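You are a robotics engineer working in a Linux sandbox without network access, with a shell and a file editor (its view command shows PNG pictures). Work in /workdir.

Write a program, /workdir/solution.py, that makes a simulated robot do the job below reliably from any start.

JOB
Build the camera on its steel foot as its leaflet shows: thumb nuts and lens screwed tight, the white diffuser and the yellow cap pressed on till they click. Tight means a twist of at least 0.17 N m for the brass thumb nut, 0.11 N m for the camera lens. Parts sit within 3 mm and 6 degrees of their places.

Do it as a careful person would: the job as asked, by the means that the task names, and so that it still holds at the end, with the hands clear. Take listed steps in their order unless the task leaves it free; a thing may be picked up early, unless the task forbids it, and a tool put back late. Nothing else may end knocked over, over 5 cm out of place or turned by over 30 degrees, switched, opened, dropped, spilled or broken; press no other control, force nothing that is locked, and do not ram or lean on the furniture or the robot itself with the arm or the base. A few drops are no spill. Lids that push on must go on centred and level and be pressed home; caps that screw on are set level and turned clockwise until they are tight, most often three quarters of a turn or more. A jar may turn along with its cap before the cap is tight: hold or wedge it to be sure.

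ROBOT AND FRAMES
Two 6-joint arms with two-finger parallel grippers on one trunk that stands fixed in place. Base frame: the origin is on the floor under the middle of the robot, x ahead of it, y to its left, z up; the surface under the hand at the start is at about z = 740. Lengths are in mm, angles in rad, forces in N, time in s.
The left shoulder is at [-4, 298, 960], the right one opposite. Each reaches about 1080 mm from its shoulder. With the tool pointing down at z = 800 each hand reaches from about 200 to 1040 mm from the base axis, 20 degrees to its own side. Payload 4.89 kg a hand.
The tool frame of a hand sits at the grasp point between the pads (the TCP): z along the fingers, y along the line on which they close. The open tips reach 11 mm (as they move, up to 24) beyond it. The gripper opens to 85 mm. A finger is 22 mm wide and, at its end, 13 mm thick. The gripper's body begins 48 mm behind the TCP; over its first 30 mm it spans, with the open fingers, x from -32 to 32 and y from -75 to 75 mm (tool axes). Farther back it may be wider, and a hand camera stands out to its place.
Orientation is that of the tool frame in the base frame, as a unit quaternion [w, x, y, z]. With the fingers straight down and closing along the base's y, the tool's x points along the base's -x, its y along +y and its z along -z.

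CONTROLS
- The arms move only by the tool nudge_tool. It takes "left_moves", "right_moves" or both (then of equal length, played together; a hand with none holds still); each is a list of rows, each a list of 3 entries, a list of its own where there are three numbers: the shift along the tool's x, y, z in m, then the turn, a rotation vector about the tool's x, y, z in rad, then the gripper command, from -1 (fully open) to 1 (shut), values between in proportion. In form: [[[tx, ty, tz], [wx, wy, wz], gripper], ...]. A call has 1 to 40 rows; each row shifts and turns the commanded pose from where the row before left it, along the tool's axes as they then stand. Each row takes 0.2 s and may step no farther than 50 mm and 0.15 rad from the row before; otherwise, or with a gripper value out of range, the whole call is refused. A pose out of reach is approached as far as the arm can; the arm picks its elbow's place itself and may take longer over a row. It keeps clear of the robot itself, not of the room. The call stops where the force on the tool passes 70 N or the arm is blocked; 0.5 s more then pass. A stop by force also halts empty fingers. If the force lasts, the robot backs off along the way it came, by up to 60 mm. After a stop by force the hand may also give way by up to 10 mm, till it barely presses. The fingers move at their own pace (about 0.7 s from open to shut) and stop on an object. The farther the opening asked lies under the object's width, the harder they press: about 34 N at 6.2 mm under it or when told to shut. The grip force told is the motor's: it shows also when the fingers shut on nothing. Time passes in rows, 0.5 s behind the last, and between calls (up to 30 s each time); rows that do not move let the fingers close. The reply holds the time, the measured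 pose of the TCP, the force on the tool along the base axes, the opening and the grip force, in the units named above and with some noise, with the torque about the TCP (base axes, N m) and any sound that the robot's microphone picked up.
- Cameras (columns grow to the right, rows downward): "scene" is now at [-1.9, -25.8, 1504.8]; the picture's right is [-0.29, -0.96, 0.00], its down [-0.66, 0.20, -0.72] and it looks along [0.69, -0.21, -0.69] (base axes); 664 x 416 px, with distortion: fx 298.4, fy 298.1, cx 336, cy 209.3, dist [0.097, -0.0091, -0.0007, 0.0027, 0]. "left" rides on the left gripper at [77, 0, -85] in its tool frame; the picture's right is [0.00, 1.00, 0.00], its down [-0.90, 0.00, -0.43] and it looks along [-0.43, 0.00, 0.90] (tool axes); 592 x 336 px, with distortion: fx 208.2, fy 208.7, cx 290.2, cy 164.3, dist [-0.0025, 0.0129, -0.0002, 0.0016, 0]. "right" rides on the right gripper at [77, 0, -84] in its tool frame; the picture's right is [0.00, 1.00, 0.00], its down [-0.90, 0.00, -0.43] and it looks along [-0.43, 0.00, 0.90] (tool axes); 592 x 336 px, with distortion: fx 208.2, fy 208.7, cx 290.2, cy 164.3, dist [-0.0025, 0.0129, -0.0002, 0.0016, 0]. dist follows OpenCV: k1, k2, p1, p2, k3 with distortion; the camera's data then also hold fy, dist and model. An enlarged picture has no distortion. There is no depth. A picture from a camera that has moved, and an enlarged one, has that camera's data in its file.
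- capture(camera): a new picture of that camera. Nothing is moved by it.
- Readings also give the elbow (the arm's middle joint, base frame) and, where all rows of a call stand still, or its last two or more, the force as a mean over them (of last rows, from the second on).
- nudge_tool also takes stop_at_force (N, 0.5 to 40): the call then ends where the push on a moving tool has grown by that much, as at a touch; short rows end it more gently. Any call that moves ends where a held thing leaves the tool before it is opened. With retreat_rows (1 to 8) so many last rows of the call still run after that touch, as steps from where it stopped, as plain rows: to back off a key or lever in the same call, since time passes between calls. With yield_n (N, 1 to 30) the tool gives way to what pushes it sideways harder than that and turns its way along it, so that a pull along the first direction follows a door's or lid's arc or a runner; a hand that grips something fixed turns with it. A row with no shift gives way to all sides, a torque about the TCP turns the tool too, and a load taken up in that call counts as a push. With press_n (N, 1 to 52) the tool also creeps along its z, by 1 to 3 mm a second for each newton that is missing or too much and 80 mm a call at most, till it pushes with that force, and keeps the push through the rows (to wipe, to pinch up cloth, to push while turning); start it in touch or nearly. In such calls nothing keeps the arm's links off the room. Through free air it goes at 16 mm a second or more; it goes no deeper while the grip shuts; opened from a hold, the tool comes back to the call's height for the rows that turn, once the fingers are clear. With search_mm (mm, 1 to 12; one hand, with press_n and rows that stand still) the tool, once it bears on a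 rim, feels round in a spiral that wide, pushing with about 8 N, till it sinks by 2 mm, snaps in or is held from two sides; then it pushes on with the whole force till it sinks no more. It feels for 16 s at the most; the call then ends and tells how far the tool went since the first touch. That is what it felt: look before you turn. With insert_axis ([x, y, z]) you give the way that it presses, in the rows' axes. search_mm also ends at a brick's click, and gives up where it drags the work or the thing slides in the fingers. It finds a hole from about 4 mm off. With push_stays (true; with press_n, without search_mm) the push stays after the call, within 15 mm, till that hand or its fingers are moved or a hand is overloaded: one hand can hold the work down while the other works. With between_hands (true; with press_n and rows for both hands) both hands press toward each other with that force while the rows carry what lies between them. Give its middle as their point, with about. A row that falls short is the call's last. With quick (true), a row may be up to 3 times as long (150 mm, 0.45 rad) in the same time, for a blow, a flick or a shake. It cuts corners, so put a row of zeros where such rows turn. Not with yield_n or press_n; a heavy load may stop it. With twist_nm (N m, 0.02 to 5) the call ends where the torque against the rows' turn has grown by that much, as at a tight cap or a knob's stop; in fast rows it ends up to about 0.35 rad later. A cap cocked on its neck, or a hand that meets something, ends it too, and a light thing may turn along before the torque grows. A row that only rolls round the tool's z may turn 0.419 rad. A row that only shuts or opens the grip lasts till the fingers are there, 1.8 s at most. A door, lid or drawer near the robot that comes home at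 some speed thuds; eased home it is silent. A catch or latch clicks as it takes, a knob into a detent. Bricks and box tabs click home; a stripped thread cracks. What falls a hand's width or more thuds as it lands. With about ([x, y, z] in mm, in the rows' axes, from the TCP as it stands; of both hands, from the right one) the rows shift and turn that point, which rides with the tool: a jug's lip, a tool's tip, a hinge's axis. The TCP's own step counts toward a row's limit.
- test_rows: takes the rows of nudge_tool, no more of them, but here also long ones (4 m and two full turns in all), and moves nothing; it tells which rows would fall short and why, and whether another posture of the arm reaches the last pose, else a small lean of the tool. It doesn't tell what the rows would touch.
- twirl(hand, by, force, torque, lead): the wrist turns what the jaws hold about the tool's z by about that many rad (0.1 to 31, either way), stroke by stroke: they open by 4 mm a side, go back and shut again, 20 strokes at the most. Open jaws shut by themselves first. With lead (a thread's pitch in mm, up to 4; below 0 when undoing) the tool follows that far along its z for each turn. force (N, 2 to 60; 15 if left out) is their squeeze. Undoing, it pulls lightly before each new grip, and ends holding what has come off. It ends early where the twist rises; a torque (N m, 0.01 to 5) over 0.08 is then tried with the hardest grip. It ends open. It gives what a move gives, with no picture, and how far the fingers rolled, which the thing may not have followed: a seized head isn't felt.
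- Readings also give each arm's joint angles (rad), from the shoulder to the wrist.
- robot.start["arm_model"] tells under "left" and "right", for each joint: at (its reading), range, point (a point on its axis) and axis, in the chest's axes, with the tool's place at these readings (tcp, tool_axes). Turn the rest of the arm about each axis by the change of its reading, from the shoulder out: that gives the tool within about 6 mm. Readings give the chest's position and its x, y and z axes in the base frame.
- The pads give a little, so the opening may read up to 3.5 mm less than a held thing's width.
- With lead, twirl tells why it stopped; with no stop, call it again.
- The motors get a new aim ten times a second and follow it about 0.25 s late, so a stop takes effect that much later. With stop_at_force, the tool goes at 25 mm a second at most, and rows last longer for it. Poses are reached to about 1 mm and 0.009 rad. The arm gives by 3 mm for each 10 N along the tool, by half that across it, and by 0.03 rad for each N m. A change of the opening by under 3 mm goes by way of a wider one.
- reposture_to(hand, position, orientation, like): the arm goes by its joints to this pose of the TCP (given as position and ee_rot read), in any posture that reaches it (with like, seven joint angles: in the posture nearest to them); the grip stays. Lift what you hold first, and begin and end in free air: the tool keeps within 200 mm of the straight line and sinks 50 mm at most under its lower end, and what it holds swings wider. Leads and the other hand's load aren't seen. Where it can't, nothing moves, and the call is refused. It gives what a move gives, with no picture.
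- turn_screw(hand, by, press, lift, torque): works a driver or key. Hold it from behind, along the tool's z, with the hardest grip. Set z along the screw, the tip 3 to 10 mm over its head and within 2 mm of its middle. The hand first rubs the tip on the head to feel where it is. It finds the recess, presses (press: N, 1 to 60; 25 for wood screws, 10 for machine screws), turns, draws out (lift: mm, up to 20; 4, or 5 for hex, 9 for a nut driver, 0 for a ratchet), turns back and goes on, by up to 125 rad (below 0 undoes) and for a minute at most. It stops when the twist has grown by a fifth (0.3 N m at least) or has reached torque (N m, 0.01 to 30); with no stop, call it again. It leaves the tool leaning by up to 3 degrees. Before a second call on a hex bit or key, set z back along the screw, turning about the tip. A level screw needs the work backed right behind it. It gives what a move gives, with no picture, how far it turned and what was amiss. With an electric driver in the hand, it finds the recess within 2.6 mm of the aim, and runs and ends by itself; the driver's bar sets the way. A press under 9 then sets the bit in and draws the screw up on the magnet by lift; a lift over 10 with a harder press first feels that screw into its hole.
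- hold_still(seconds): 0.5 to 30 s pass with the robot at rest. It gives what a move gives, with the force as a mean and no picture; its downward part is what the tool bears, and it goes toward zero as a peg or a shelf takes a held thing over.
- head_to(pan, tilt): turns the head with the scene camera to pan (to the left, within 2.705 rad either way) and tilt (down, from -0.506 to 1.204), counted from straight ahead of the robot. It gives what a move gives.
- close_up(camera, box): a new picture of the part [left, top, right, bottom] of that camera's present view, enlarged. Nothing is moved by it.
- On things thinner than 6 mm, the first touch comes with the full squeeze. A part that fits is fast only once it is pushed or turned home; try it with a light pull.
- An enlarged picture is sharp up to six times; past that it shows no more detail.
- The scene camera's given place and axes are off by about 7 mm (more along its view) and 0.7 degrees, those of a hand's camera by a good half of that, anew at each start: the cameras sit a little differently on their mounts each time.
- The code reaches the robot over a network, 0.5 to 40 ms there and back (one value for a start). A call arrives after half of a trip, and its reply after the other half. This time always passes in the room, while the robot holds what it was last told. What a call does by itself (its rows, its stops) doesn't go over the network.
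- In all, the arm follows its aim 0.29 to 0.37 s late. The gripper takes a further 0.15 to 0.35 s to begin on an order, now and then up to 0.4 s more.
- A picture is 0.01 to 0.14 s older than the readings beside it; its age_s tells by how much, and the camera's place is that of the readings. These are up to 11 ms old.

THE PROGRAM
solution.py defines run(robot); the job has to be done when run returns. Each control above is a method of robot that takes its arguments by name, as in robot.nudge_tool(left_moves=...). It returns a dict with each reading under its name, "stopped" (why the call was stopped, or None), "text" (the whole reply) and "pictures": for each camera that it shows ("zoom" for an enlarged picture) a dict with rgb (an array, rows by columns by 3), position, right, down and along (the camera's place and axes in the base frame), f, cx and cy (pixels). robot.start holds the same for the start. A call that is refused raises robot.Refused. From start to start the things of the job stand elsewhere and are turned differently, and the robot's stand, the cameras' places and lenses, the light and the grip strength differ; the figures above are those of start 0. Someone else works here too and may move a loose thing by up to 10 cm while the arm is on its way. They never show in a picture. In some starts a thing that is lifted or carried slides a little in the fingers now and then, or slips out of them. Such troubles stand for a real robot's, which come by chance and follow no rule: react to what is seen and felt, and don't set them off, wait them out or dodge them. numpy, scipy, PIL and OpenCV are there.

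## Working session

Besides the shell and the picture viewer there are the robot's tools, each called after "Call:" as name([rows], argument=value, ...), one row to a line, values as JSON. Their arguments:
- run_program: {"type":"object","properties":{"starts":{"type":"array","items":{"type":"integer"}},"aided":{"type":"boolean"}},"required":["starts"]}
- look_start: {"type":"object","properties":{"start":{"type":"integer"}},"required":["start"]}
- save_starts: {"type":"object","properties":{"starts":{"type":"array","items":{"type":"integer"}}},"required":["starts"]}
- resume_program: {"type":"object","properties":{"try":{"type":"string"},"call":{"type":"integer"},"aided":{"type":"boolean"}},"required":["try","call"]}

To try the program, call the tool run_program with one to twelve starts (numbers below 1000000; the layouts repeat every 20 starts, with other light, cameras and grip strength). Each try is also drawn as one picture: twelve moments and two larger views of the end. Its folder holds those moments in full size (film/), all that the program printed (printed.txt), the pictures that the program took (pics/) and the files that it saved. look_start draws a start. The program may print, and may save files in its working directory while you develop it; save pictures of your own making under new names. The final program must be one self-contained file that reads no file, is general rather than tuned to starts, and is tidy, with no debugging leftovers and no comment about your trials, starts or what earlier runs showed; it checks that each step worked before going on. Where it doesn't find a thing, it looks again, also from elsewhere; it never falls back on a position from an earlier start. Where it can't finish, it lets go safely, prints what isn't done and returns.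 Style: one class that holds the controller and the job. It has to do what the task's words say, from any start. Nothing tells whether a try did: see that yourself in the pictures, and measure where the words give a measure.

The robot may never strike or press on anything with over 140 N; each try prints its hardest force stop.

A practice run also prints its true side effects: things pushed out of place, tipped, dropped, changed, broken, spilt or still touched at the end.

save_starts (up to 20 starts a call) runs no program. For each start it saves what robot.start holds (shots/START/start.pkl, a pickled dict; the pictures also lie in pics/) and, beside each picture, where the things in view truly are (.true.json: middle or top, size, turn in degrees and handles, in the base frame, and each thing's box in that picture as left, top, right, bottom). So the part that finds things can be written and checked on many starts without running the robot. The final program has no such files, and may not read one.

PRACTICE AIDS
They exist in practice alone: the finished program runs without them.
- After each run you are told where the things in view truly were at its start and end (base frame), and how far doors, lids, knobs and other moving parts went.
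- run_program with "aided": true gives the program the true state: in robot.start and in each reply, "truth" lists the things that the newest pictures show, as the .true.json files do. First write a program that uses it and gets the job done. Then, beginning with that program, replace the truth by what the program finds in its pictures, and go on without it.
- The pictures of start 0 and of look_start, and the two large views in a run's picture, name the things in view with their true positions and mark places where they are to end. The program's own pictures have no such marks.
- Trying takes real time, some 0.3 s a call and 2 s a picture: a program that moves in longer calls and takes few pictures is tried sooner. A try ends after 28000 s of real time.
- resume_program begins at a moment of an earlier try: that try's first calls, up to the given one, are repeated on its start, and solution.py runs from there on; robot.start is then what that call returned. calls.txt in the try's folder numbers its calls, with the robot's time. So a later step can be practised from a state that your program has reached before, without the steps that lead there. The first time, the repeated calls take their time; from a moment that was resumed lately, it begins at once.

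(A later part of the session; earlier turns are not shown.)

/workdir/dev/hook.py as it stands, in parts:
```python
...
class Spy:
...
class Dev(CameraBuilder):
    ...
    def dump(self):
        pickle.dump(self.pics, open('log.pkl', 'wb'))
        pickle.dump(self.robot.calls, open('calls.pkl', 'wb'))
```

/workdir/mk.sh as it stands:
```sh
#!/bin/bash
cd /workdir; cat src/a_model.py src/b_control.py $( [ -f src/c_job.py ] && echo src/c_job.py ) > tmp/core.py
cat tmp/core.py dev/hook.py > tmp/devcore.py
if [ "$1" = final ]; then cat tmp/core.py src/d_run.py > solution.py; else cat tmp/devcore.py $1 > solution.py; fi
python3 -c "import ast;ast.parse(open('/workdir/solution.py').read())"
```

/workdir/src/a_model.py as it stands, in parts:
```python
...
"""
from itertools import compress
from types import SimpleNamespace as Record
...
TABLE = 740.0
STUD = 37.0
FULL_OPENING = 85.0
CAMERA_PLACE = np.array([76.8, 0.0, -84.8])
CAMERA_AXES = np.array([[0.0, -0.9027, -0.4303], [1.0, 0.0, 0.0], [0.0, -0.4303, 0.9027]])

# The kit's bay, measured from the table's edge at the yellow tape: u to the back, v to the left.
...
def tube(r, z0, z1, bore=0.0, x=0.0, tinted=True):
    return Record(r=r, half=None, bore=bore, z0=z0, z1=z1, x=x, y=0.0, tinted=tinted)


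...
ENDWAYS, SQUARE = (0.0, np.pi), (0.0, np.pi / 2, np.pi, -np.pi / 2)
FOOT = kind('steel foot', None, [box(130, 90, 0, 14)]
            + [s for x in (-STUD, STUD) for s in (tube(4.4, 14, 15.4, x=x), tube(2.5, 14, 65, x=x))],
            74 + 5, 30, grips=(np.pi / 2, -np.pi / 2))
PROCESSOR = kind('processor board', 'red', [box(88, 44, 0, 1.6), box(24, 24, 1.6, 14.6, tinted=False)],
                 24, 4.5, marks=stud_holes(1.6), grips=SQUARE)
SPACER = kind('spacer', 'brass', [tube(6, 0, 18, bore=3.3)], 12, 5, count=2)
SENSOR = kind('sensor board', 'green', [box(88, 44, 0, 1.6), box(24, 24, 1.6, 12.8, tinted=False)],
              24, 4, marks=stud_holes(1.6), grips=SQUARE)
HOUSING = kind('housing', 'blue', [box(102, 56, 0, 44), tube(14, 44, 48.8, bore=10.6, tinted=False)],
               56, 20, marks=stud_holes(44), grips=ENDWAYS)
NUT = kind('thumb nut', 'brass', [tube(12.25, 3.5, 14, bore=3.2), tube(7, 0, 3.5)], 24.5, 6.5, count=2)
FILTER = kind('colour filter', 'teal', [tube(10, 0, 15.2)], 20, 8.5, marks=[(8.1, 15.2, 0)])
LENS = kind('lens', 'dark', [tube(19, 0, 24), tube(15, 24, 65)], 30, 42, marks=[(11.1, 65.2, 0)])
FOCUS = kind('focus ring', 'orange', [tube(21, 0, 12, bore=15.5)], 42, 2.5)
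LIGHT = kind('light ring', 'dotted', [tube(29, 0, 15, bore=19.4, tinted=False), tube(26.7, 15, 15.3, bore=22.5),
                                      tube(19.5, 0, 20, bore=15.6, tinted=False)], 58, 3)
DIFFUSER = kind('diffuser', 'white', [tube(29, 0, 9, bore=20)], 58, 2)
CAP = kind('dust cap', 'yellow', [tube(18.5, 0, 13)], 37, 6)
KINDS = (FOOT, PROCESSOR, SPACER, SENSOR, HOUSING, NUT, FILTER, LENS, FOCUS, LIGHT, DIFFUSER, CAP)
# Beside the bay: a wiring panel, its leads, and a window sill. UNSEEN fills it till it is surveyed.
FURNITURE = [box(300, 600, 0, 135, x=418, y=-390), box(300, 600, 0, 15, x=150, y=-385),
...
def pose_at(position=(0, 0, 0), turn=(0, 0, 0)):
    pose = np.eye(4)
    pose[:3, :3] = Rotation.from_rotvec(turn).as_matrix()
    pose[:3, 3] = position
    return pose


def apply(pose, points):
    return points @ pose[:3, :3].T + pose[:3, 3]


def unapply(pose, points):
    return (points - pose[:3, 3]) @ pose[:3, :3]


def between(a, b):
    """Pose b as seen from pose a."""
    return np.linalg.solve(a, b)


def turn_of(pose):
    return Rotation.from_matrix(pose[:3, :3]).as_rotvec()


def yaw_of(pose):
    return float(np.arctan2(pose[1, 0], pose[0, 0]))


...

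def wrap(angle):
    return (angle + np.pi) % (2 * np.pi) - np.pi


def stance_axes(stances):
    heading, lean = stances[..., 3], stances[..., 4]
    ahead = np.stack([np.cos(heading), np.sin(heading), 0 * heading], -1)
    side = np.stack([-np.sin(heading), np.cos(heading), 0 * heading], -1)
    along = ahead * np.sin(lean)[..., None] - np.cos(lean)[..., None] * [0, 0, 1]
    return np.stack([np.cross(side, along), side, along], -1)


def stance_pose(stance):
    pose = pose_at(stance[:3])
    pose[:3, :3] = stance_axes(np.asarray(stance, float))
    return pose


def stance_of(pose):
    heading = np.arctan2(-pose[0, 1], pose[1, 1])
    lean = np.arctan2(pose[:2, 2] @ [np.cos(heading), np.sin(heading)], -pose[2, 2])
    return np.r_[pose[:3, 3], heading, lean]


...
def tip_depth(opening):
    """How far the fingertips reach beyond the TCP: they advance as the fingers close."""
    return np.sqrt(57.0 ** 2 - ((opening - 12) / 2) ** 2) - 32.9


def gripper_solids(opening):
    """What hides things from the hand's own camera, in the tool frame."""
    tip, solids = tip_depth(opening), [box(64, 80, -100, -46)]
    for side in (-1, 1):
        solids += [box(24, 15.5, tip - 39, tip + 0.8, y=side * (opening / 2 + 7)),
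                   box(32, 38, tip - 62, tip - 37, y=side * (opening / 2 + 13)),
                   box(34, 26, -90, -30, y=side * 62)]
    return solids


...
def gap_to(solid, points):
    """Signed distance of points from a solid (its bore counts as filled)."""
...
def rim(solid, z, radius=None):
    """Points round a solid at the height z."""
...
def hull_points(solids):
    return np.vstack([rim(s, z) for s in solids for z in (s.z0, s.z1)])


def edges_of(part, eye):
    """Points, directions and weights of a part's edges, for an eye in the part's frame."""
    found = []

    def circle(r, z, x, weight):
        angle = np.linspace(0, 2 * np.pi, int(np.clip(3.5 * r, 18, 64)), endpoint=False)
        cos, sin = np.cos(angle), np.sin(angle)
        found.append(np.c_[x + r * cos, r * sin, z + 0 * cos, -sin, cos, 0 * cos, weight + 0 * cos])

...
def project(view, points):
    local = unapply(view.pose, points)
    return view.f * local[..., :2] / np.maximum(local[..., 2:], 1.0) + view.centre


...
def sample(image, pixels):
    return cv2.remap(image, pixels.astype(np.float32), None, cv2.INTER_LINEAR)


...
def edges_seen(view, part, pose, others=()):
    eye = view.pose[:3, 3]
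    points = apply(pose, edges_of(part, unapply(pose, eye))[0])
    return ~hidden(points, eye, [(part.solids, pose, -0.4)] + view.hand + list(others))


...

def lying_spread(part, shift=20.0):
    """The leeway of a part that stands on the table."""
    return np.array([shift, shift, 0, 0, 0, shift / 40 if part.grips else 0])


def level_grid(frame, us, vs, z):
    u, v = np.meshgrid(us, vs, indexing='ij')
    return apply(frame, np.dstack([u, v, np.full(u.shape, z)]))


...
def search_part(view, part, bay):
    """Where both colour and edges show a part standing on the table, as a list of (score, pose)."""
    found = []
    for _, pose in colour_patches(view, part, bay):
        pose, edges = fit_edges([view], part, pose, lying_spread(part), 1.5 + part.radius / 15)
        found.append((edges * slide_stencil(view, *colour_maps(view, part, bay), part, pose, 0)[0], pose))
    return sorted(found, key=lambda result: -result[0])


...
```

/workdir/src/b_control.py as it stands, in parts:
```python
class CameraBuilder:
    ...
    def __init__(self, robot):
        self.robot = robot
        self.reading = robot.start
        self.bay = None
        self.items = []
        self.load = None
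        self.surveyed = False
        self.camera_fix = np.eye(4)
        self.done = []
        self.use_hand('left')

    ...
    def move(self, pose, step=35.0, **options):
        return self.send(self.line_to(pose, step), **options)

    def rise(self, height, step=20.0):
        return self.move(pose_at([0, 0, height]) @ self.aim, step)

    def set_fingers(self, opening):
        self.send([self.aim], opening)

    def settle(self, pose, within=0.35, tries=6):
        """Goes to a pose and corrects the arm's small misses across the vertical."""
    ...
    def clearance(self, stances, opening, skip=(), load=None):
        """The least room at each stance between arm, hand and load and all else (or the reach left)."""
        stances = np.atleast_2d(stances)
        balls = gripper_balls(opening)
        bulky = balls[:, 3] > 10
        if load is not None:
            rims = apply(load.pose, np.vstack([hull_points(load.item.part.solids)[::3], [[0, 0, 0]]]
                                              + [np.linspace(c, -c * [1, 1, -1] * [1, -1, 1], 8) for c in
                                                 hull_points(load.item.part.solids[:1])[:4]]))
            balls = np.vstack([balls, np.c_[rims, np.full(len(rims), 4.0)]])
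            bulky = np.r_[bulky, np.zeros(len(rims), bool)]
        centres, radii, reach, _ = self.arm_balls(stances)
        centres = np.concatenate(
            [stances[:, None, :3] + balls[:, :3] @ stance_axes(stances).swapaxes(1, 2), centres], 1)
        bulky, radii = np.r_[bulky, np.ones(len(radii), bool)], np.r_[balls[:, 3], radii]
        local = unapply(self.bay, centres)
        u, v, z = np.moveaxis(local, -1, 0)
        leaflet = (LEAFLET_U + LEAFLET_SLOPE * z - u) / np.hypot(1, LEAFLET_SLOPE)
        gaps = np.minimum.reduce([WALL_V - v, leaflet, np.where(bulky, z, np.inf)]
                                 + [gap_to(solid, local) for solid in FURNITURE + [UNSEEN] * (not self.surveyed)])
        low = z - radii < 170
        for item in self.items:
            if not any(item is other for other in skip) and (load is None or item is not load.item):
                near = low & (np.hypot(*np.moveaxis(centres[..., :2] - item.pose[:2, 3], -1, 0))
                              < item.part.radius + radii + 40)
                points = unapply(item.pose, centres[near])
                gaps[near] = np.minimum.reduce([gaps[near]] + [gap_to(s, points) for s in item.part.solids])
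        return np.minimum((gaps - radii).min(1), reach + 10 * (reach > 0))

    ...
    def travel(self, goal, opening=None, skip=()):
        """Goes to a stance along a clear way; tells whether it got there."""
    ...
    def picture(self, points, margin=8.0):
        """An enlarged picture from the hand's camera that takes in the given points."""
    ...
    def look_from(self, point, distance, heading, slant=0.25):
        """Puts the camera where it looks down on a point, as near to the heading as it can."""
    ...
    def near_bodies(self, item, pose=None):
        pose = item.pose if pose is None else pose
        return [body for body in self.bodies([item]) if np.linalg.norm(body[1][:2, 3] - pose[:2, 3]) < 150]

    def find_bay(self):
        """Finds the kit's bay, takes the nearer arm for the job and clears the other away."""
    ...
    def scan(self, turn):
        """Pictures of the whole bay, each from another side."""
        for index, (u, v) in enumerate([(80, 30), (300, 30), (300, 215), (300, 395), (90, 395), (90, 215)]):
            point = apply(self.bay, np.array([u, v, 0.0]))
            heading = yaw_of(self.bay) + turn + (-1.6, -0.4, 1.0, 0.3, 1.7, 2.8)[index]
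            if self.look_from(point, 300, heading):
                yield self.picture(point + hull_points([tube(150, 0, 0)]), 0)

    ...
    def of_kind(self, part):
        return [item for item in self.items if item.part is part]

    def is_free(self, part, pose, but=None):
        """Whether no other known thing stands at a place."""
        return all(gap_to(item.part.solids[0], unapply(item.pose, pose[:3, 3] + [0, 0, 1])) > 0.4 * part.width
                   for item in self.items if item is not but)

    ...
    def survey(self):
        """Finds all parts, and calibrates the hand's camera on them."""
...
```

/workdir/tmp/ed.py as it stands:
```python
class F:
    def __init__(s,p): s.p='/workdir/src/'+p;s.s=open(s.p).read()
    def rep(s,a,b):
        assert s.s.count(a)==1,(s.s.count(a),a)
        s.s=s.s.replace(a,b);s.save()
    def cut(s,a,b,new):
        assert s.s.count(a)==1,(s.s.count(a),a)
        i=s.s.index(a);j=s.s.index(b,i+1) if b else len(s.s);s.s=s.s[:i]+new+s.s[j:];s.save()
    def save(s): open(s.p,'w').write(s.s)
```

View /workdir/tmp/m.png

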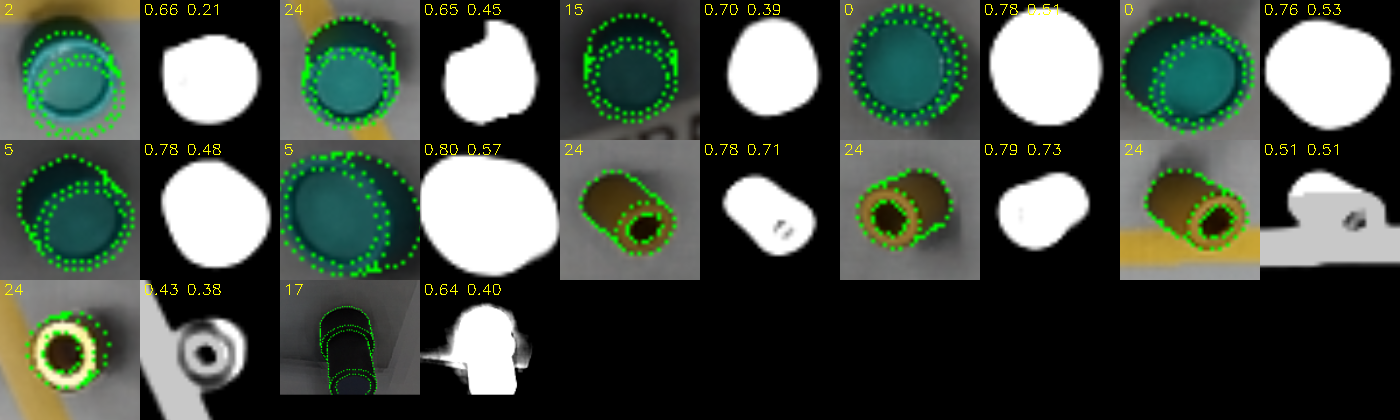

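```bash
cd /workdir/tmp; python3 - <<'EOF'
from ed import F
f=F('a_model.py')
f.rep("def lying_spread(",'''def snap(view, part, pose, reach, others=()):
    """Shifts a part across its axis to where its edges meet the most of the picture's."""
    points, directions, weights = edges_of(part, unapply(pose, view.pose[:3, 3]))
    seen = edges_seen(view, part, pose, others)
    if not seen.any():
        return pose
    points, directions, weights = points[seen], directions[seen], weights[seen]
    along = project(view, apply(pose, points + 0.1 * directions)) - project(view, apply(pose, points))
    along /= np.linalg.norm(along, axis=1, keepdims=True) + 1e-9
    steps = np.linspace(-reach, reach, 25)
    shifts = np.stack(np.meshgrid(steps, steps, [0]), -1).reshape(-1, 1, 3)
    pixels = project(view, apply(pose, points + shifts))
    grain = reach / 12 * view.f / np.linalg.norm(pose[:3, 3] - view.pose[:3, 3])
    tones = cv2.GaussianBlur(view.tones, (0, 0), max(0.6, 0.5 * grain))
    dx, dy = (sample(cv2.Sobel(tones, cv2.CV_32F, *order) / 8, pixels) for order in ((1, 0), (0, 1)))
    cos, sin = along[:, :1], along[:, 1:]
    steep = np.linalg.norm(dy * cos - dx * sin, axis=2) - 1.5 * np.linalg.norm(dx * cos + dy * sin, axis=2)
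    worth = np.sqrt(np.clip(steep, 0, 0.8)) @ weights * (1 - 0.08 * (shifts ** 2).sum((1, 2)) / reach ** 2)
    return pose @ pose_at(shifts[worth.argmax(), 0])


def lying_spread(''')
f.rep("""        pose, edges = fit_edges([view], part, pose, lying_spread(part), 1.5 + part.radius / 15)
""","""        pose, reach = (pose, 5.0) if part.grips else (snap(view, part, pose, 4.5), 1.2)
        pose, edges = fit_edges([view], part, pose, lying_spread(part), reach)
""")
f.rep("# Beside the bay:",'''

def step(part, entry, seat, on, x=0.0, torque=0.0, click=False):
    """A step of the leaflet: a part goes down on another, which it meets at the height `entry`."""
    return Record(part=part, entry=entry, seat=seat, on=on, x=x, torque=torque, click=click)


STEPS = [step(PROCESSOR, 66, 15.5, FOOT), step(SPACER, 66, 17, FOOT, -STUD), step(SPACER, 66, 17, FOOT, STUD),
         step(SENSOR, 66, 35, FOOT), step(HOUSING, 25, 14, FOOT),
         step(NUT, 66, 58, FOOT, -STUD, torque=0.17), step(NUT, 66, 58, FOOT, STUD, torque=0.17),
         step(FILTER, 63, 56, HOUSING), step(LENS, 63, 58, HOUSING, torque=0.11),
         step(FOCUS, 123, 82, LENS), step(LIGHT, 123, 94, LENS),
         step(DIFFUSER, 114, 109, LIGHT, click=True), step(CAP, 123, 112, LENS, click=True)]
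# Beside the bay:''')
f=F('b_control.py')
f.rep("        self.load = None\n","        self.foot = self.load = None\n")
f.cut("        if load is not None:\n            rims","            balls = np.vstack([balls, np.c_[rims","""        if load is not None:
            rims = apply(load.pose, skin_of(load.item.part))
""")
f=F('a_model.py')
f.rep("def edges_of(",'''def skin_of(part):
    """Points spread over a part's rims."""
    points = []
    for solid in part.solids:
        for z in (solid.z0, solid.z1):
            ring = rim(solid, z)
            points += [ring[::3]] if solid.half is None else list(np.linspace(ring, np.roll(ring, 1, 0), 9)[1:])
    return np.vstack(points)


def edges_of(''')
EOF
cat > /workdir/src/c_job.py <<'EOF'

    # ------------------------------------------------------------ keeping track of loose parts

    def loose(self, part):
        return [item for item in self.of_kind(part)
                if not item.placed and not (self.load and item is self.load.item)]

    def notice(self, view):
        """Enters the loose parts that a view shows in new places; returns all that it shows."""
        shown = []
        for part in KINDS[1:]:
            for score, pose in search_part(view, part, self.bay) if self.loose(part) else []:
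                others = [item for item in self.loose(part) if not any(item is seen for seen in shown)]
                if not others:
                    break
                item = min(others, key=lambda item: np.linalg.norm(item.pose[:3, 3] - pose[:3, 3]))
                if np.linalg.norm(item.pose[:3, 3] - pose[:3, 3]) < 5 and score > 0.3:
                    shown.append(item)
                elif score > 0.45 and self.is_free(part, pose, item):
                    item.pose = pose
                    shown.append(item)
        return shown

    def views_round(self, point):
        for turn in (0.0, 1.6):
            if self.look_from(point, 290, stance_of(self.aim)[3] + turn):
                yield self.picture(point + hull_points([tube(150, 0, 0)]), 0)

    def locate(self, item):
        """Looks for a part that is not where it was: round about, then all over the bay."""
        for view in chain(self.views_round(item.pose[:3, 3]), self.scan(0.6), self.scan(-1.0)):
            if any(item is seen for seen in self.notice(view)):
                return
        raise RuntimeError(f'the {item.part.name} is lost')

    def close_view(self, part, pose, margin=8.0):
        return self.picture(apply(pose, hull_points(part.solids)), margin)

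    def measure(self, item, views, reach=3.0):
        """Refines a standing part's pose on close pictures; tells whether they show it."""
        others = self.near_bodies(item)
        pose = snap(views[0], item.part, item.pose, reach, others)
        pose, share = fit_edges(views, item.part, pose, lying_spread(item.part), 1.2, others)
        if share > 0.4:
            item.pose = pose
        return share > 0.4

    # ------------------------------------------------------------ picking

    def grasps(self, part, pose, leans):
        """Stances in which the fingers close on a standing part."""
        turns = part.grips or np.linspace(-np.pi, np.pi, 36, endpoint=False)
        headings, leans = (g.ravel() for g in np.meshgrid(yaw_of(pose) + np.array(turns), leans))
        stances = np.c_[np.zeros((len(leans), 3)), headings, leans]
        corner = np.clip(25 * leans, -7, 7)
        touch = np.c_[corner, 0 * corner, np.full(len(leans), tip_depth(part.width))]
        stances[:, :3] = pose[:3, 3] - np.einsum('nij,nj->ni', stance_axes(stances), touch)
        stances[:, 2] += part.tip + (11 - abs(corner)) * abs(np.sin(leans))
        return stances

    def room_above(self, stances, opening, height, skip=()):
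        """The least clearance on the way straight down to each stance."""
        return np.minimum.reduce([self.clearance(stances + [0, 0, z, 0, 0], opening, skip)
                                  for z in np.linspace(0, height, 5)])

    def choose_grasp(self, item, direct):
        """The best stance for taking a part: upright, in one of the `direct` grips, if it can be."""
        part = item.part
        stances = self.grasps(part, item.pose, LEANS)
        room = self.room_above(stances, wide_for(part), HOVER - part.tip, [item])
        fits = [not part.grips or any(abs(wrap(heading - yaw_of(item.pose) - turn)) < 0.1 for turn in direct)
                for heading in stances[:, 3]]
        upright = fits & (stances[:, 4] == 0)
        cost = (0.1 * abs(wrap(stances[:, 3] - stance_of(self.aim)[3])) + 4 * abs(stances[:, 4])
                + 2.0 * ~upright + 0.25 * np.maximum(12 - room, 0))
        cost[room < 1] = np.inf
        if cost.min() == np.inf:
            raise RuntimeError(f'the hand has no room at the {part.name}')
        return stances[cost.argmin()], upright[cost.argmin()]

    def lower(self, depth, step, force=6.0):
        """Goes straight down by `depth` or till a touch; tells whether it touched."""
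        return bool(self.move(pose_at([0, 0, -depth]) @ self.aim, step, stop_at_force=force))

    def holds(self):
        return -5.0 < self.gap - self.load.item.part.width < 2.5

    def take(self, item):
        """Picks up a loose part; tells whether the grasp is fit for building."""
        part = item.part
        for _ in range(8):
            stance, direct = self.choose_grasp(item, ENDWAYS)
            if not self.travel(stance + [0, 0, HOVER - part.tip, 0, 0], wide_for(part)):
                self.rise(30)
                continue
            before = item.pose
            self.notice(self.picture(item.pose[:3, 3] + hull_points([tube(95, 0, 0)]), 0))
            if not self.measure(item, [self.close_view(part, item.pose)]):
                self.locate(item)
                continue
            stances = self.grasps(part, item.pose, [stance[4]])
            stance[:3] = stances[abs(wrap(stances[:, 3] - stance[3])).argmin(), :3]
            stance[3] = stances[abs(wrap(stances[:, 3] - stance[3])).argmin(), 3]
            if np.linalg.norm(item.pose[:3, 3] - before[:3, 3]) > 8 \
                    or self.room_above(stance[None], wide_for(part), HOVER - part.tip, [item])[0] < 0:
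                continue
            if self.grip(item, stance):
                return direct
            self.set_fingers(wide_for(part))
            self.rise(HOVER - part.tip - (self.aim[2, 3] - stance[2]))
        raise RuntimeError(f'the {part.name} could not be picked up')

    def grip(self, item, stance):
        """Goes down round a part from above and shuts the fingers; tells whether they hold it."""
        part = item.part
        self.move(stance_pose(stance + [0, 0, part.height - part.tip + 10, 0, 0]), 12)
        if self.move(stance_pose(stance), 3, stop_at_force=5):
            return False
        self.settle(stance_pose(stance), 0.6, 3)
        self.set_fingers(0)
        pose = between(self.tool, item.pose)
        pose[1, 3] = 0
        if part.grips:
            turn = (yaw_of(item.pose) - stance_of(self.tool)[3] + np.pi / 4) % (np.pi / 2) - np.pi / 4
            pose = pose @ pose_at(turn=[0, 0, -turn])
        self.load = Record(item=item, pose=pose)
        if not self.holds():
            self.load = None
        return self.load is not None

    @property
    def held_pose(self):
        return self.tool @ self.load.pose

    def let_go(self, height):
        """Opens the fingers a little and draws them up, till the TCP is `height` over the table."""
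        item = self.load.item
        item.pose, self.load = upright(self.held_pose), None
        self.aim = self.tool
        self.set_fingers(item.part.width + 9)
        self.rise(TABLE + height - self.aim[2, 3], 10)

    def holding_stances(self, pose, turns):
        """Stances that put the load at a pose, turned about its axis by each of `turns`."""
        return np.array([stance_of(pose @ pose_at(turn=[0, 0, turn]) @ np.linalg.inv(self.load.pose))
                         for turn in turns])

    def set_aside(self):
        """Stands the load on a free spot where the upright hand can take it."""
        item, start = self.load.item, self.held_pose
        part, choices = item.part, []
        spots = level_grid(self.bay, np.arange(55.0, 350, 25), np.arange(30.0, 400, 25), 0).reshape(-1, 3)
        for spot in sorted(spots, key=lambda spot: np.linalg.norm(spot - start[:3, 3])):
            free = min(gap_to(other.part.solids[0], unapply(other.pose, spot + [0, 0, 1]))
                       for other in self.items if other is not item) - part.radius
            if free > 10 and len(choices) < 25:
                turns = np.linspace(-np.pi, np.pi, 18, endpoint=False)
                stances = self.holding_stances(pose_at(spot), turns)
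                room = self.room_above(stances, wide_for(part), 60)
                for index in np.flatnonzero(room > 6):
                    again = self.grasps(part, pose_at(spot, [0, 0, turns[index]]), [0.0])
                    again = again[::2] if len(again) == 4 else again[::3]
                    least = min(room[index], self.room_above(again, wide_for(part), HOVER).max(), 2 * free, 25)
                    choices.append((0.02 * np.linalg.norm(spot - start[:3, 3]) - least, stances[index]))
                    choices = sorted(choices, key=lambda choice: choice[0])[:24]
            if choices and choices[0][0] < -18:
                break
        if not choices:
            raise RuntimeError(f'there is no free spot for the {part.name}')
        stance = choices[0][1]
        self.carry(stance + [0, 0, 12, 0, 0])
        self.lower(24, 1.0, 3)
        self.let_go(HOVER + 25)

    def carry(self, stance):
        if not (self.travel(stance) and self.holds()):
            raise RuntimeError('carry failed')

    # ------------------------------------------------------------ building

    def seat_of(self, step):
        """The pose that a step's part is to have."""
        pose = self.of_kind(step.on)[0].pose @ pose_at([step.x, 0, 0])
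        return pose_at([*pose[:2, 3], TABLE + step.seat], [0, 0, yaw_of(self.foot.pose)])

    def top(self):
        """How high the camera stands so far."""
        return max(item.pose[2, 3] + item.part.height for item in self.items if item.placed) - TABLE

    def choose_turn(self, step):
        """How to turn the load on its seat so that the hand has most room."""
        part = step.part
        turns = np.array(ENDWAYS) if part.grips else np.linspace(-np.pi, np.pi, 36, endpoint=False)
        stances = self.holding_stances(self.seat_of(step), turns)
        stacked = [item for item in self.items if item.placed]
        height = self.top() + 15 - step.seat
        far = self.room_above(stances, part.width + 9, height, stacked)
        near = self.room_above(stances, part.width + 9, height)
        cost = 0.3 * abs(wrap(stances[:, 3] - stance_of(self.aim)[3])) - np.minimum(near, 8) - 0.3 * np.minimum(far, 25)
        return turns[cost.argmin()]

    def check_load(self, view):
        """Measures how the load sits in the fingers."""
        load = self.load
        pose, share = fit_edges([view], load.item.part, view.tool @ load.pose,
                                np.array([1, 1, 1, 0.03, 0.03, 0.03 * bool(load.item.part.grips)]), 2.0)
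        return between(view.tool @ load.pose, pose), share

    def ease(self):
        """Gives way to the side push on the load."""
        push = np.array(self.reading[self.hand + '_force'][:2])
        if np.linalg.norm(push) > 2.5:
            self.move(pose_at([*(0.05 * push), 0]) @ self.tool)

    def put(self, step):
        """Carries the load over its seat and lowers it till it rests."""
        part, turn = step.part, self.choose_turn(step)
        stance = self.holding_stances(self.seat_of(step), [turn])[0]
        self.carry(stance + [0, 0, self.top() + 12 - step.seat, 0, 0])
        self.check_load(self.close_view(part, self.held_pose, 14))
        goal = self.seat_of(step) @ pose_at(turn=[0, 0, turn]) @ np.linalg.inv(self.load.pose)
        self.settle(pose_at([0, 0, self.top() + 2 - step.seat]) @ goal)
        if self.top() - step.entry > 5:
            self.lower(self.top() - step.entry, 3)
            self.settle(pose_at([0, 0, step.entry + 2 - step.seat]) @ goal)
        touched = self.lower(6, 0.7)
        if not touched and step.entry - step.seat > 10:
            touched = self.lower(self.held_pose[2, 3] - TABLE - step.seat - 4, 3)
        if not touched:
            self.lower(self.held_pose[2, 3] - TABLE - step.seat + 8, 0.7)
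        return self.held_pose[2, 3] - TABLE - step.seat

    def inspect(self, item):
        view = self.close_view(item.part, item.pose, 14)
        return self.measure(item, [view])

    def view_foot(self):
        views = []
        for turn in (0.9, 2.6, -1.6):
            if self.look_from(self.foot.pose[:3, 3] + [0, 0, 35], 175, yaw_of(self.foot.pose) + turn, 0.45):
                views.append(self.close_view(FOOT, self.foot.pose, 4))
        return self.measure(self.foot, views)

    def do(self, step):
        item = self.loose(step.part)[0]
        while not self.take(item):
            self.set_aside()
        self.put(step)
        self.finish(step)
        item.placed = True
        self.let_go(self.top() + 40)
        self.inspect(item)

    def finish(self, step):
        pass
EOF
python3 - <<'EOF'
from ed import F
f=F('a_model.py')
f.rep("from itertools import compress","from itertools import chain, compress")
f.rep("FULL_OPENING = 85.0\n","FULL_OPENING = 85.0\nHOVER = 80.0\nLEANS = (0.0, -0.15, -0.3, -0.45, -0.6, -0.75)\n")
f.rep("def wrap(","""def upright(pose):
    return pose_at(pose[:3, 3], [0, 0, yaw_of(pose)])


def wrap(""")
f.rep("def gripper_solids(","""def wide_for(part):
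    \"\"\"The opening with which the fingers go down round a part.\"\"\"
    return min(FULL_OPENING, part.width + 14)


def gripper_solids(""")
EOF
cd /workdir; cat >> dev/hook.py <<'EOF'
def fmt(x):
    if isinstance(x, Record):
        if hasattr(x, 'solids'): return x.name
        if hasattr(x, 'entry'): return 'step:' + x.part.name
        if hasattr(x, 'placed'): return '%s@%s' % (x.part.name, fmt(x.pose))
        if hasattr(x, 'rgb'): return 'v%d' % x.index
        return 'rec'
    if isinstance(x, np.ndarray) and x.shape == (4, 4): return '<%.2f %.2f %.2f|%.3f %.3f %.3f>' % (*x[:3, 3], *turn_of(x))
    if isinstance(x, (list, tuple)): return '[' + ','.join(fmt(y) for y in x) + ']'
    if isinstance(x, float): return '%.2f' % x
    return str(x)
TRACE = []
def trace(name, state=False):
    if not hasattr(CameraBuilder, name): return
    f = getattr(CameraBuilder, name)
    def g(self, *a, **k):
        head = '%s(%s)' % (name, ','.join([fmt(x) for x in a] + ['%s=%s' % (n, fmt(x)) for n, x in k.items()]))
        r = f(self, *a, **k)
        line = 'c%d %s -> %s' % (self.robot.n, head, fmt(r))
        if name == 'measure': line += ' now ' + fmt(a[0].pose)
        if state:
            R = self.reading; h = self.hand
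            line += ' | F%s T%s gap %.1f' % (R[h + '_force'], R[h + '_wrist_torque'], self.gap)
            if self.load: line += ' held ' + fmt(self.held_pose[:3, 3] - [0, 0, TABLE])
            if R['stopped']: line += ' STOP ' + str(R['stopped'])[:150]
        TRACE.append(line); return r
    setattr(Dev, name, g)
for n in 'measure choose_grasp take check_load locate set_aside seat_of_ put do inspect view_foot choose_turn survey'.split(): trace(n)
for n in 'lower settle grip carry'.split(): trace(n, True)
_fit = fit_edges
def fit_edges(*a, **k):
    r = _fit(*a, **k)
    if sys._getframe(1).f_code.co_name in ('measure',): TRACE.append('   share %.2f' % r[1])
    return r
def checkpoint(b, tag):
    d = {k: v for k, v in b.__dict__.items() if k not in ('robot', 'pics', 'points')}
    b.__dict__.setdefault('points', []).append((b.robot.n, b.reading['time_s'], tag, pickle.dumps((d, b.robot.start))))
    TRACE.append('== c%d t%.0f %s' % (b.robot.n, b.reading['time_s'], tag))
def restore(robot, path):
    pts = pickle.load(open(path + '/points.pkl', 'rb'))
    n, t, tag, blob = min(pts, key=lambda p: abs(p[1] - robot.start['time_s']))
    d, start = pickle.loads(blob)
    b = Dev.__new__(Dev); b.robot = Spy(robot); b.robot.start = start; b.robot.n = n; b.__dict__.update(d)
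    b.points = [p for p in pts if p[0] < n]
    for i in b.items: i.part = [k for k in KINDS if k.name == i.part.name][0]
    return b, tag
def finish_dev(b):
    b.dump(); pickle.dump(b.__dict__.get('points'), open('points.pkl', 'wb')); open('trace.txt', 'w').write('\n'.join(TRACE) + '\n')
EOF
cat > dev/r_job.py <<'EOF'
RESUME = None
LAST = 5
def run(robot):
    if robot.start['time_s'] > 1: b, first = restore(robot, RESUME)
    else: b, first = Dev(robot), None
    try:
        if first is None:
            b.find_bay(); b.survey(); b.view_foot(); first = 0
            TRACE.append('fix %s bay %s' % (fmt(b.camera_fix), fmt(b.bay)))
        for i in range(first, LAST):
            checkpoint(b, i); b.do(STEPS[i])
        checkpoint(b, LAST)
    except Exception:
        traceback.print_exc(file=sys.stdout)
    finish_dev(b)
EOF
./mk.sh dev/r_job.py; cd tmp; OMP_NUM_THREADS=1 OPENBLAS_NUM_THREADS=1 python3 t_scan.py 2,6,7
```

```text
spacer
   0: 78/76 & 78/74 | 11: 82/72 & 70/17 | 14: 67/58 & 64/34 | 2: 67/53 & 71/69 | 1: 59/51 & 48/28 | 13: 68/60/58 & 71/62 | 15: 74/55 & 72/59 | 17: 84/78 & 76/74 | 24: 73/73 & 50/36 | 3: 55/44 & 76/70/70 | 5: 71/66 & 80/69 | 7: 56/55 & 84/74
colour filter
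   0: 54/51 | 11: 83/82 | 14: 83/69 | 2: 46 | 1: 57/45 | 13: 53/52 | 15: 43 | 17: 87/84 | 24: 43 | 3: 78/44 | 5: 56/47 | 7: 84/60
lens
   0: 75/75 | 11: 68/67 | 14: 53/50/9 | 2: 74/72/47 | 1: 49/46 | 13: 71/64 | 15: 55/54/41 | 17: 54/11 | 24: 69/65 | 3: 74/68/51 | 5: 49/12 | 7: 54
[(8, 1.4), (8, 0.9), (7, 0.5), (7, 0.6), (9, 0.5), (8, 0.8), (8, 0.9), (8, 3.4), (11, 0.9), (10, 0.7), (7, 0.7), (10, 0.8)]
```

Call:
run_program(starts=[13], aided=true)

```text
start 13: the program ran to its end; ended at 300 s after 161 calls; force stops 0; side effects: none; picture: runs/009_start13/film.png
truly, at the start (base frame, mm): camera foot middle [586.0, 392.0, 773.0], turned -87.0 degrees; processor board middle [683.0, 593.0, 748.0], turned 3.0 degrees; brass spacer middle [667.0, 535.0, 749.0], turned -100.0 degrees; brass spacer middle [821.0, 312.0, 749.0], turned 141.0 degrees; sensor board middle [720.0, 339.0, 747.0], turned -59.0 degrees; camera housing middle [723.0, 169.0, 764.0], turned -87.0 degrees; colour filter middle [622.0, 163.0, 747.0], turned -86.0 degrees; focus ring middle [881.0, 564.0, 746.0], turned 177.0 degrees; light ring middle [793.0, 543.0, 750.0], turned -84.0 degrees; brass thumb nut middle [506.0, 512.0, 747.0], turned -35.0 degrees; brass thumb nut middle [719.0, 507.0, 747.0], turned 162.0 degrees; camera lens middle [618.0, 514.0, 772.0], turned -3.0 degrees; diffuser ring middle [841.0, 417.0, 744.0], turned -45.0 degrees; dust cap middle [611.0, 284.0, 746.0], turned 116.0 degrees; blue lead middle [610.0, 38.0, 743.0]; red lead middle [609.0, -42.0, 743.0]
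truly, at the end (base frame, mm): camera foot middle [586.0, 392.0, 773.0], turned -87.0 degrees; processor board middle [586.0, 392.0, 765.0], turned 93.0 degrees; brass spacer middle [584.0, 428.0, 768.0], turned -154.0 degrees; brass spacer middle [588.0, 355.0, 768.0], turned 144.0 degrees; sensor board middle [586.0, 392.0, 784.0], turned -87.0 degrees; camera housing middle [586.0, 392.0, 778.0], turned -87.0 degrees; colour filter middle [622.0, 163.0, 747.0], turned -86.0 degrees; focus ring middle [881.0, 564.0, 746.0], turned 177.0 degrees; light ring middle [793.0, 543.0, 750.0], turned -84.0 degrees; brass thumb nut middle [506.0, 512.0, 747.0], turned -35.0 degrees; brass thumb nut middle [719.0, 507.0, 747.0], turned 162.0 degrees; camera lens middle [618.0, 514.0, 772.0], turned -3.0 degrees; diffuser ring middle [841.0, 417.0, 744.0], turned -45.0 degrees; dust cap middle [611.0, 284.0, 746.0], turned 116.0 degrees; blue lead middle [610.0, 38.0, 743.0]; blue plug middle [708.0, 55.0, 746.0], turned -90.0 degrees
```

```bash
cd /workdir; cat $(ls -d runs/* | tail -1)/trace.txt | cut -c1-230
```

```text
c20 survey() -> None
   share 0.74
c26 measure(steel foot@<585.72 392.24 740.00|-0.000 0.000 1.630>,[v11,v12,v13]) -> True now <585.97 391.87 740.00|-0.000 0.000 1.628>
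c26 view_foot() -> True
fix <-0.47 -1.61 2.83|-0.002 -0.005 -0.001> bay <504.99 155.96 740.00|0.000 0.000 0.004>
== c26 t92 0
c26 choose_grasp(processor board@<683.84 593.49 740.00|-0.000 0.000 0.049>,[0.00,3.14]) -> [[684.22 585.85 770.34  -1.52  -0.6 ],False]
   share 0.99
c30 measure(processor board@<683.84 593.49 740.00|-0.000 0.000 0.049>,[v15]) -> True now <683.21 593.16 740.00|-0.000 0.000 0.051>
c33 settle(<683.60 585.51 770.34|-1.826 -1.921 -0.565>,0.60,3) -> None | F[-1.4, 0.2, -0.2] T[-0.01, -0.01, -0.02] gap 38.1
c34 grip(processor board@<683.21 593.16 740.00|-0.000 0.000 0.051>,[683.6  585.51 770.34  -1.52  -0.6 ]) -> True | F[0.4, -0.1, 0.1] T[-0.03, -0.02, -0.01] gap 23.7 held [682.97 593.14   0.  ]
c34 take(processor board@<683.84 593.49 740.00|-0.000 0.000 0.049>) -> False
c35 carry([809.46 244.84 781.3    1.57  -0.6 ]) -> None | F[-0.5, -0.5, -0.9] T[0.02, 0.0, -0.01] gap 23.7 held [809.46 236.61  13.21]
c36 lower(24,1.00,3) -> True | F[-0.9, -1.1, 0.7] T[0.0, -0.05, 0.02] gap 23.7 held [810.7  237.15   0.2 ] STOP stopped in row 17 (left hand): the force on the tool changed by as much as was asked; the commanded pose now lies on t
c38 set_aside() -> None
c38 choose_grasp(processor board@<810.70 237.15 740.20|0.000 0.000 3.140>,[0.00,3.14]) -> [[810.7  237.15 768.48   6.28   0.  ],True]
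   share 1.00
c42 measure(processor board@<810.70 237.15 740.20|0.000 0.000 3.140>,[v17]) -> True now <810.82 236.97 740.20|-0.000 0.000 3.141>
c47 settle(<810.82 236.97 768.48|0.000 3.142 0.000>,0.60,3) -> None | F[0.6, -0.7, 0.4] T[0.01, 0.0, 0.01] gap 38.1
c48 grip(processor board@<810.82 236.97 740.20|-0.000 0.000 3.141>,[810.82 236.97 768.48   6.28   0.  ]) -> True | F[0.2, 0.4, 0.2] T[0.02, 0.05, -0.02] gap 23.8 held [810.82 237.04   0.2 ]
c48 take(processor board@<810.70 237.15 740.20|0.000 0.000 3.140>) -> True
c48 choose_turn(step:processor board) -> 0.00
c49 carry([586.02 391.89 845.4   -1.51  -0.  ]) -> None | F[-0.3, -0.6, -0.4] T[0.0, 0.03, -0.03] gap 23.8 held [585.68 391.86  76.1 ]
c50 check_load(v18) -> [<-0.10 0.03 0.33|-0.000 0.004 -0.003>,0.99]
c52 settle(<586.02 391.89 835.40|-2.154 -2.281 -0.002>) -> None | F[0.2, 0.2, -0.1] T[-0.02, 0.01, 0.01] gap 23.8 held [586.21 391.78  67.7 ]
c53 lower(6,0.70) -> False | F[1.2, 0.1, -0.4] T[0.01, 0.04, 0.02] gap 23.8 held [585.61 391.38  61.9 ]
c54 lower(42.40,3) -> False | F[0.2, 0.7, -0.9] T[-0.03, -0.01, 0.0] gap 23.8 held [586.01 391.28  19.3 ]
c55 lower(11.80,0.70) -> True | F[0.5, -0.4, 0.2] T[0.01, -0.02, 0.01] gap 23.8 held [586.   391.52  17.  ] STOP stopped in row 9 (left hand): the force on the tool changed by as much as was asked; the commanded pose now lies on t
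c55 put(step:processor board) -> 1.50
   share 1.00
c58 measure(processor board@<586.00 391.52 757.00|0.000 0.000 1.632>,[v19]) -> True now <585.99 391.57 757.00|-0.000 0.000 1.630>
c58 inspect(processor board@<586.00 391.52 757.00|0.000 0.000 1.632>) -> True
c58 do(step:processor board) -> None
== c58 t154 1
c58 choose_grasp(spacer@<820.76 312.55 740.00|0.000 -0.000 0.000>,[0.00,3.14]) -> [[820.76 312.55 769.1   -1.57   0.  ],True]
   share 0.85
c62 measure(spacer@<820.76 312.55 740.00|0.000 -0.000 0.000>,[v21]) -> True now <821.06 311.94 740.00|0.000 -0.000 0.000>
c65 settle(<821.06 311.94 769.10|2.221 2.221 -0.000>,0.60,3) -> None | F[1.1, 0.8, -0.5] T[0.0, 0.0, 0.01] gap 25.9
c66 grip(spacer@<821.06 311.94 740.00|0.000 -0.000 0.000>,[821.06 311.94 769.1   -1.57   0.  ]) -> True | F[-0.4, -0.3, 0.6] T[0.0, -0.05, -0.05] gap 12.0 held [820.84 311.94  -0.  ]
c66 take(spacer@<820.76 312.55 740.00|0.000 -0.000 0.000>) -> True
c66 choose_turn(step:spacer) -> -1.57
c67 carry([588.02 355.29 846.4   -1.52   0.  ]) -> None | F[1.1, -0.3, 0.5] T[0.0, -0.03, 0.01] gap 12.0 held [587.75 355.29  77.5 ]
c68 check_load(v22) -> [<0.05 -0.30 0.38|0.008 0.001 0.000>,1.00]
c74 settle(<588.02 355.29 836.40|2.157 2.281 0.000>) -> None | F[0.5, -0.3, -0.4] T[0.0, 0.03, 0.01] gap 12.0 held [588.42 354.61  66.7 ]
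c75 lower(6,0.70) -> False | F[-0.3, 0.2, 0.9] T[0.0, 0.0, -0.02] gap 12.0 held [587.72 354.81  60.9 ]
c76 lower(39.90,3) -> False | F[-0.7, -0.6, -0.1] T[-0.02, -0.02, -0.01] gap 12.0 held [588.02 354.71  20.3 ]
c77 lower(11.30,0.70) -> True | F[-0.7, 0.0, -0.1] T[-0.03, 0.0, 0.03] gap 12.0 held [587.62 354.71  18.5 ] STOP stopped in row 8 (left hand): the force on the tool changed by as much as was asked; the commanded pose now lies on t
c77 put(step:spacer) -> 1.50
   share 0.95
c80 measure(spacer@<587.62 354.71 758.50|0.000 0.000 0.058>,[v23]) -> True now <588.01 354.33 758.50|-0.000 0.000 0.058>
c80 inspect(spacer@<587.62 354.71 758.50|0.000 0.000 0.058>) -> True
c80 do(step:spacer) -> None
== c80 t184 2
c80 choose_grasp(spacer@<666.93 535.50 740.00|0.000 -0.000 0.000>,[0.00,3.14]) -> [[670.13 532.82 771.49  -0.7   -0.45],False]
   share 0.88
c84 measure(spacer@<666.93 535.50 740.00|0.000 -0.000 0.000>,[v25]) -> True now <666.97 535.19 740.00|-0.000 -0.000 -0.000>
c89 settle(<670.17 532.50 771.49|-0.927 -2.547 -0.212>,0.60,3) -> None | F[-0.1, -0.9, -0.1] T[0.01, 0.05, -0.01] gap 25.7
c90 grip(spacer@<666.97 535.19 740.00|-0.000 -0.000 -0.000>,[670.17 532.5  771.49  -0.7   -0.45]) -> True | F[-0.1, 0.5, 0.0] T[0.0, -0.01, -0.01] gap 11.3 held [666.54 534.67   0.  ]
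c90 take(spacer@<666.93 535.50 740.00|0.000 -0.000 0.000>) -> False
c91 carry([684.76 432.34 783.4   -1.4   -0.45]) -> None | F[-0.5, 0.3, 0.1] T[0.01, 0.02, 0.02] gap 11.3 held [682.89 436.59  11.61]
c92 lower(24,1.00,3) -> True | F[0.5, -1.0, 0.5] T[0.02, -0.02, 0.02] gap 11.3 held [683.75 436.84   0.12] STOP stopped in row 14 (left hand): the force on the tool changed by as much as was asked; the commanded pose now lies on t
c94 set_aside() -> None
c94 choose_grasp(spacer@<683.75 436.84 740.12|0.000 0.000 -0.698>,[0.00,3.14]) -> [[683.75 436.84 769.22  -1.4    0.  ],True]
   share 0.80
c98 measure(spacer@<683.75 436.84 740.12|0.000 0.000 -0.698>,[v27]) -> True now <683.74 436.71 740.12|-0.000 0.000 -0.698>
c101 settle(<683.74 436.71 769.22|2.019 2.407 -0.000>,0.60,3) -> None | F[-0.8, -0.4, 0.1] T[0.01, -0.01, -0.01] gap 26.2
c102 grip(spacer@<683.74 436.71 740.12|-0.000 0.000 -0.698>,[683.74 436.71 769.22  -1.4    0.  ]) -> True | F[-0.1, -1.1, 0.2] T[-0.02, 0.03, -0.01] gap 11.1 held [683.52 436.67   0.12]
c102 take(spacer@<683.75 436.84 740.12|0.000 0.000 -0.698>) -> True
c102 choose_turn(step:spacer) -> -2.44
c103 carry([583.85 428.94 846.18  -1.51   0.  ]) -> None | F[0.5, 0.4, -0.1] T[0.0, 0.02, -0.01] gap 11.1 held [583.47 428.24  77.52]
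c104 check_load(v28) -> [<0.22 -0.13 0.24|0.001 0.004 0.000>,1.00]
c110 settle(<583.85 428.94 836.18|2.156 2.282 -0.003>) -> None | F[-1.1, -0.3, 0.7] T[0.02, -0.01, 0.01] gap 11.1 held [584.06 429.21  67.62]
c111 lower(6,0.70) -> False | F[1.6, -0.5, 0.5] T[-0.01, -0.01, -0.02] gap 11.1 held [583.86 428.11  60.82]
c112 lower(39.82,3) -> False | F[-0.3, 0.0, 1.0] T[0.02, 0.02, -0.01] gap 11.1 held [584.26 428.41  21.52]
c113 lower(12.52,0.70) -> True | F[0.5, 0.3, -0.1] T[0.01, 0.04, 0.02] gap 11.1 held [584.16 428.41  19.02] STOP stopped in row 9 (left hand): the force on the tool changed by as much as was asked; the commanded pose now lies on t
c113 put(step:spacer) -> 2.02
   share 0.91
c116 measure(spacer@<584.16 428.41 759.02|0.000 0.000 -0.811>,[v29]) -> True now <584.27 428.37 759.02|-0.000 0.000 -0.811>
c116 inspect(spacer@<584.16 428.41 759.02|0.000 0.000 -0.811>) -> True
c116 do(step:spacer) -> None
== c116 t239 3
c116 choose_grasp(sensor board@<720.66 338.92 740.00|-0.000 0.000 2.116>,[0.00,3.14]) -> [[720.66 338.92 767.78   5.26   0.  ],True]
   share 0.98
c120 measure(sensor board@<720.66 338.92 740.00|-0.000 0.000 2.116>,[v31]) -> True now <720.53 339.13 740.00|-0.000 0.000 2.118>
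c123 settle(<720.53 339.13 767.78|1.539 2.739 0.000>,0.60,3) -> None | F[-0.9, -0.1, -0.1] T[0.03, 0.0, 0.0] gap 38.2
c124 grip(sensor board@<720.53 339.13 740.00|-0.000 0.000 2.118>,[720.53 339.13 767.78   5.26   0.  ]) -> True | F[0.5, -0.2, 1.3] T[0.03, 0.01, 0.01] gap 24.0 held [720.73 339.25  -0.  ]
c124 take(sensor board@<720.66 338.92 740.00|-0.000 0.000 2.116>) -> True
c124 choose_turn(step:sensor board) -> 0.00
c125 carry([586.09 391.51 844.5   -1.51  -0.  ]) -> None | F[-0.2, 0.5, -0.6] T[0.0, -0.07, 0.02] gap 24.0 held [586.49 392.71  76.6 ]
c126 check_load(v32) -> [<-0.21 0.01 0.44|0.002 0.005 -0.003>,0.96]
c129 settle(<586.09 391.51 834.50|-2.154 -2.281 0.002>) -> None | F[-0.3, -1.2, 1.1] T[0.04, -0.01, -0.01] gap 24.0 held [585.85 392.16  67.3 ]
c130 lower(6,0.70) -> False | F[0.6, 0.1, 0.2] T[0.02, 0.0, -0.03] gap 24.0 held [585.75 391.86  61.  ]
c131 lower(22.00,3) -> False | F[-0.3, -0.3, -0.6] T[0.0, -0.03, 0.03] gap 24.0 held [585.45 391.86  38.8 ]
c132 lower(11.80,0.70) -> True | F[-0.8, -0.5, 0.9] T[0.0, 0.0, 0.0] gap 24.0 held [585.55 391.86  36.7 ] STOP stopped in row 9 (left hand): the force on the tool changed by as much as was asked; the commanded pose now lies on the
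c132 put(step:sensor board) -> 1.70
   share 0.85
c135 measure(sensor board@<585.55 391.86 776.70|0.000 0.000 1.625>,[v33]) -> True now <585.72 391.67 776.70|-0.000 0.000 1.624>
c135 inspect(sensor board@<585.55 391.86 776.70|0.000 0.000 1.625>) -> True
c135 do(step:sensor board) -> None
== c135 t265 4
c135 choose_grasp(housing@<722.85 169.60 740.00|0.000 -0.000 1.612>,[0.00,3.14]) -> [[722.85 169.6  779.68   4.75   0.  ],True]
   share 0.84
c139 measure(housing@<722.85 169.60 740.00|0.000 -0.000 1.612>,[v35]) -> True now <722.97 169.18 740.00|-0.000 0.000 1.614>
c142 settle(<722.97 169.18 779.68|2.173 2.269 0.000>,0.60,3) -> None | F[-0.3, -0.3, 0.4] T[0.01, 0.0, 0.02] gap 70.0
c143 grip(housing@<722.97 169.18 740.00|-0.000 0.000 1.614>,[722.97 169.18 779.68   4.76   0.  ]) -> True | F[-0.4, 0.7, 1.8] T[0.27, -0.07, -0.03] gap 56.0 held [722.55 169.16  -0.  ]
c143 take(housing@<722.85 169.60 740.00|0.000 -0.000 1.612>) -> True
c143 choose_turn(step:housing) -> 0.00
c144 carry([585.92 391.71 856.    -1.51  -0.  ]) -> None | F[-0.7, 0.2, -1.3] T[-0.02, 0.0, -0.01] gap 56.0 held [585.25 391.97  77.1 ]
c145 check_load(v36) -> [<-0.22 0.05 -0.93|0.000 -0.004 -0.002>,0.85]
c148 settle(<585.92 391.71 846.00|-2.156 -2.283 -0.006>) -> None | F[-0.3, 0.7, -0.7] T[-0.02, 0.0, -0.03] gap 56.0 held [585.75 392.17  67.3 ]
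c149 lower(40.00,3) -> False | F[-0.3, 0.4, -2.1] T[0.01, 0.0, 0.02] gap 56.0 held [586.66 392.37  26.4 ]
c155 settle(<585.92 391.71 806.00|-2.156 -2.283 -0.006>) -> None | F[0.0, 0.0, -1.7] T[-0.03, 0.02, 0.0] gap 56.0 held [586.35 392.23  27.3 ]
c156 lower(6,0.70) -> False | F[0.4, -0.5, -1.5] T[-0.03, 0.01, -0.04] gap 56.0 held [586.35 391.63  20.4 ]
c157 lower(2.40,3) -> False | F[-0.6, -0.3, -1.6] T[-0.02, 0.01, -0.02] gap 56.0 held [586.45 391.63  18.4 ]
c158 lower(12.40,0.70) -> True | F[0.0, -0.1, -1.6] T[-0.01, -0.01, 0.0] gap 56.0 held [586.15 391.43  17.5 ] STOP stopped in row 4 (left hand): the force on the tool changed by as much as was asked; the commanded pose now lies on
c158 put(step:housing) -> 3.50
   share 0.51
c161 measure(housing@<586.15 391.43 757.50|0.000 0.000 1.627>,[v37]) -> True now <585.45 392.49 757.50|-0.000 0.000 1.635>
c161 inspect(housing@<586.15 391.43 757.50|0.000 0.000 1.627>) -> True
c161 do(step:housing) -> None
== c161 t300 5
```

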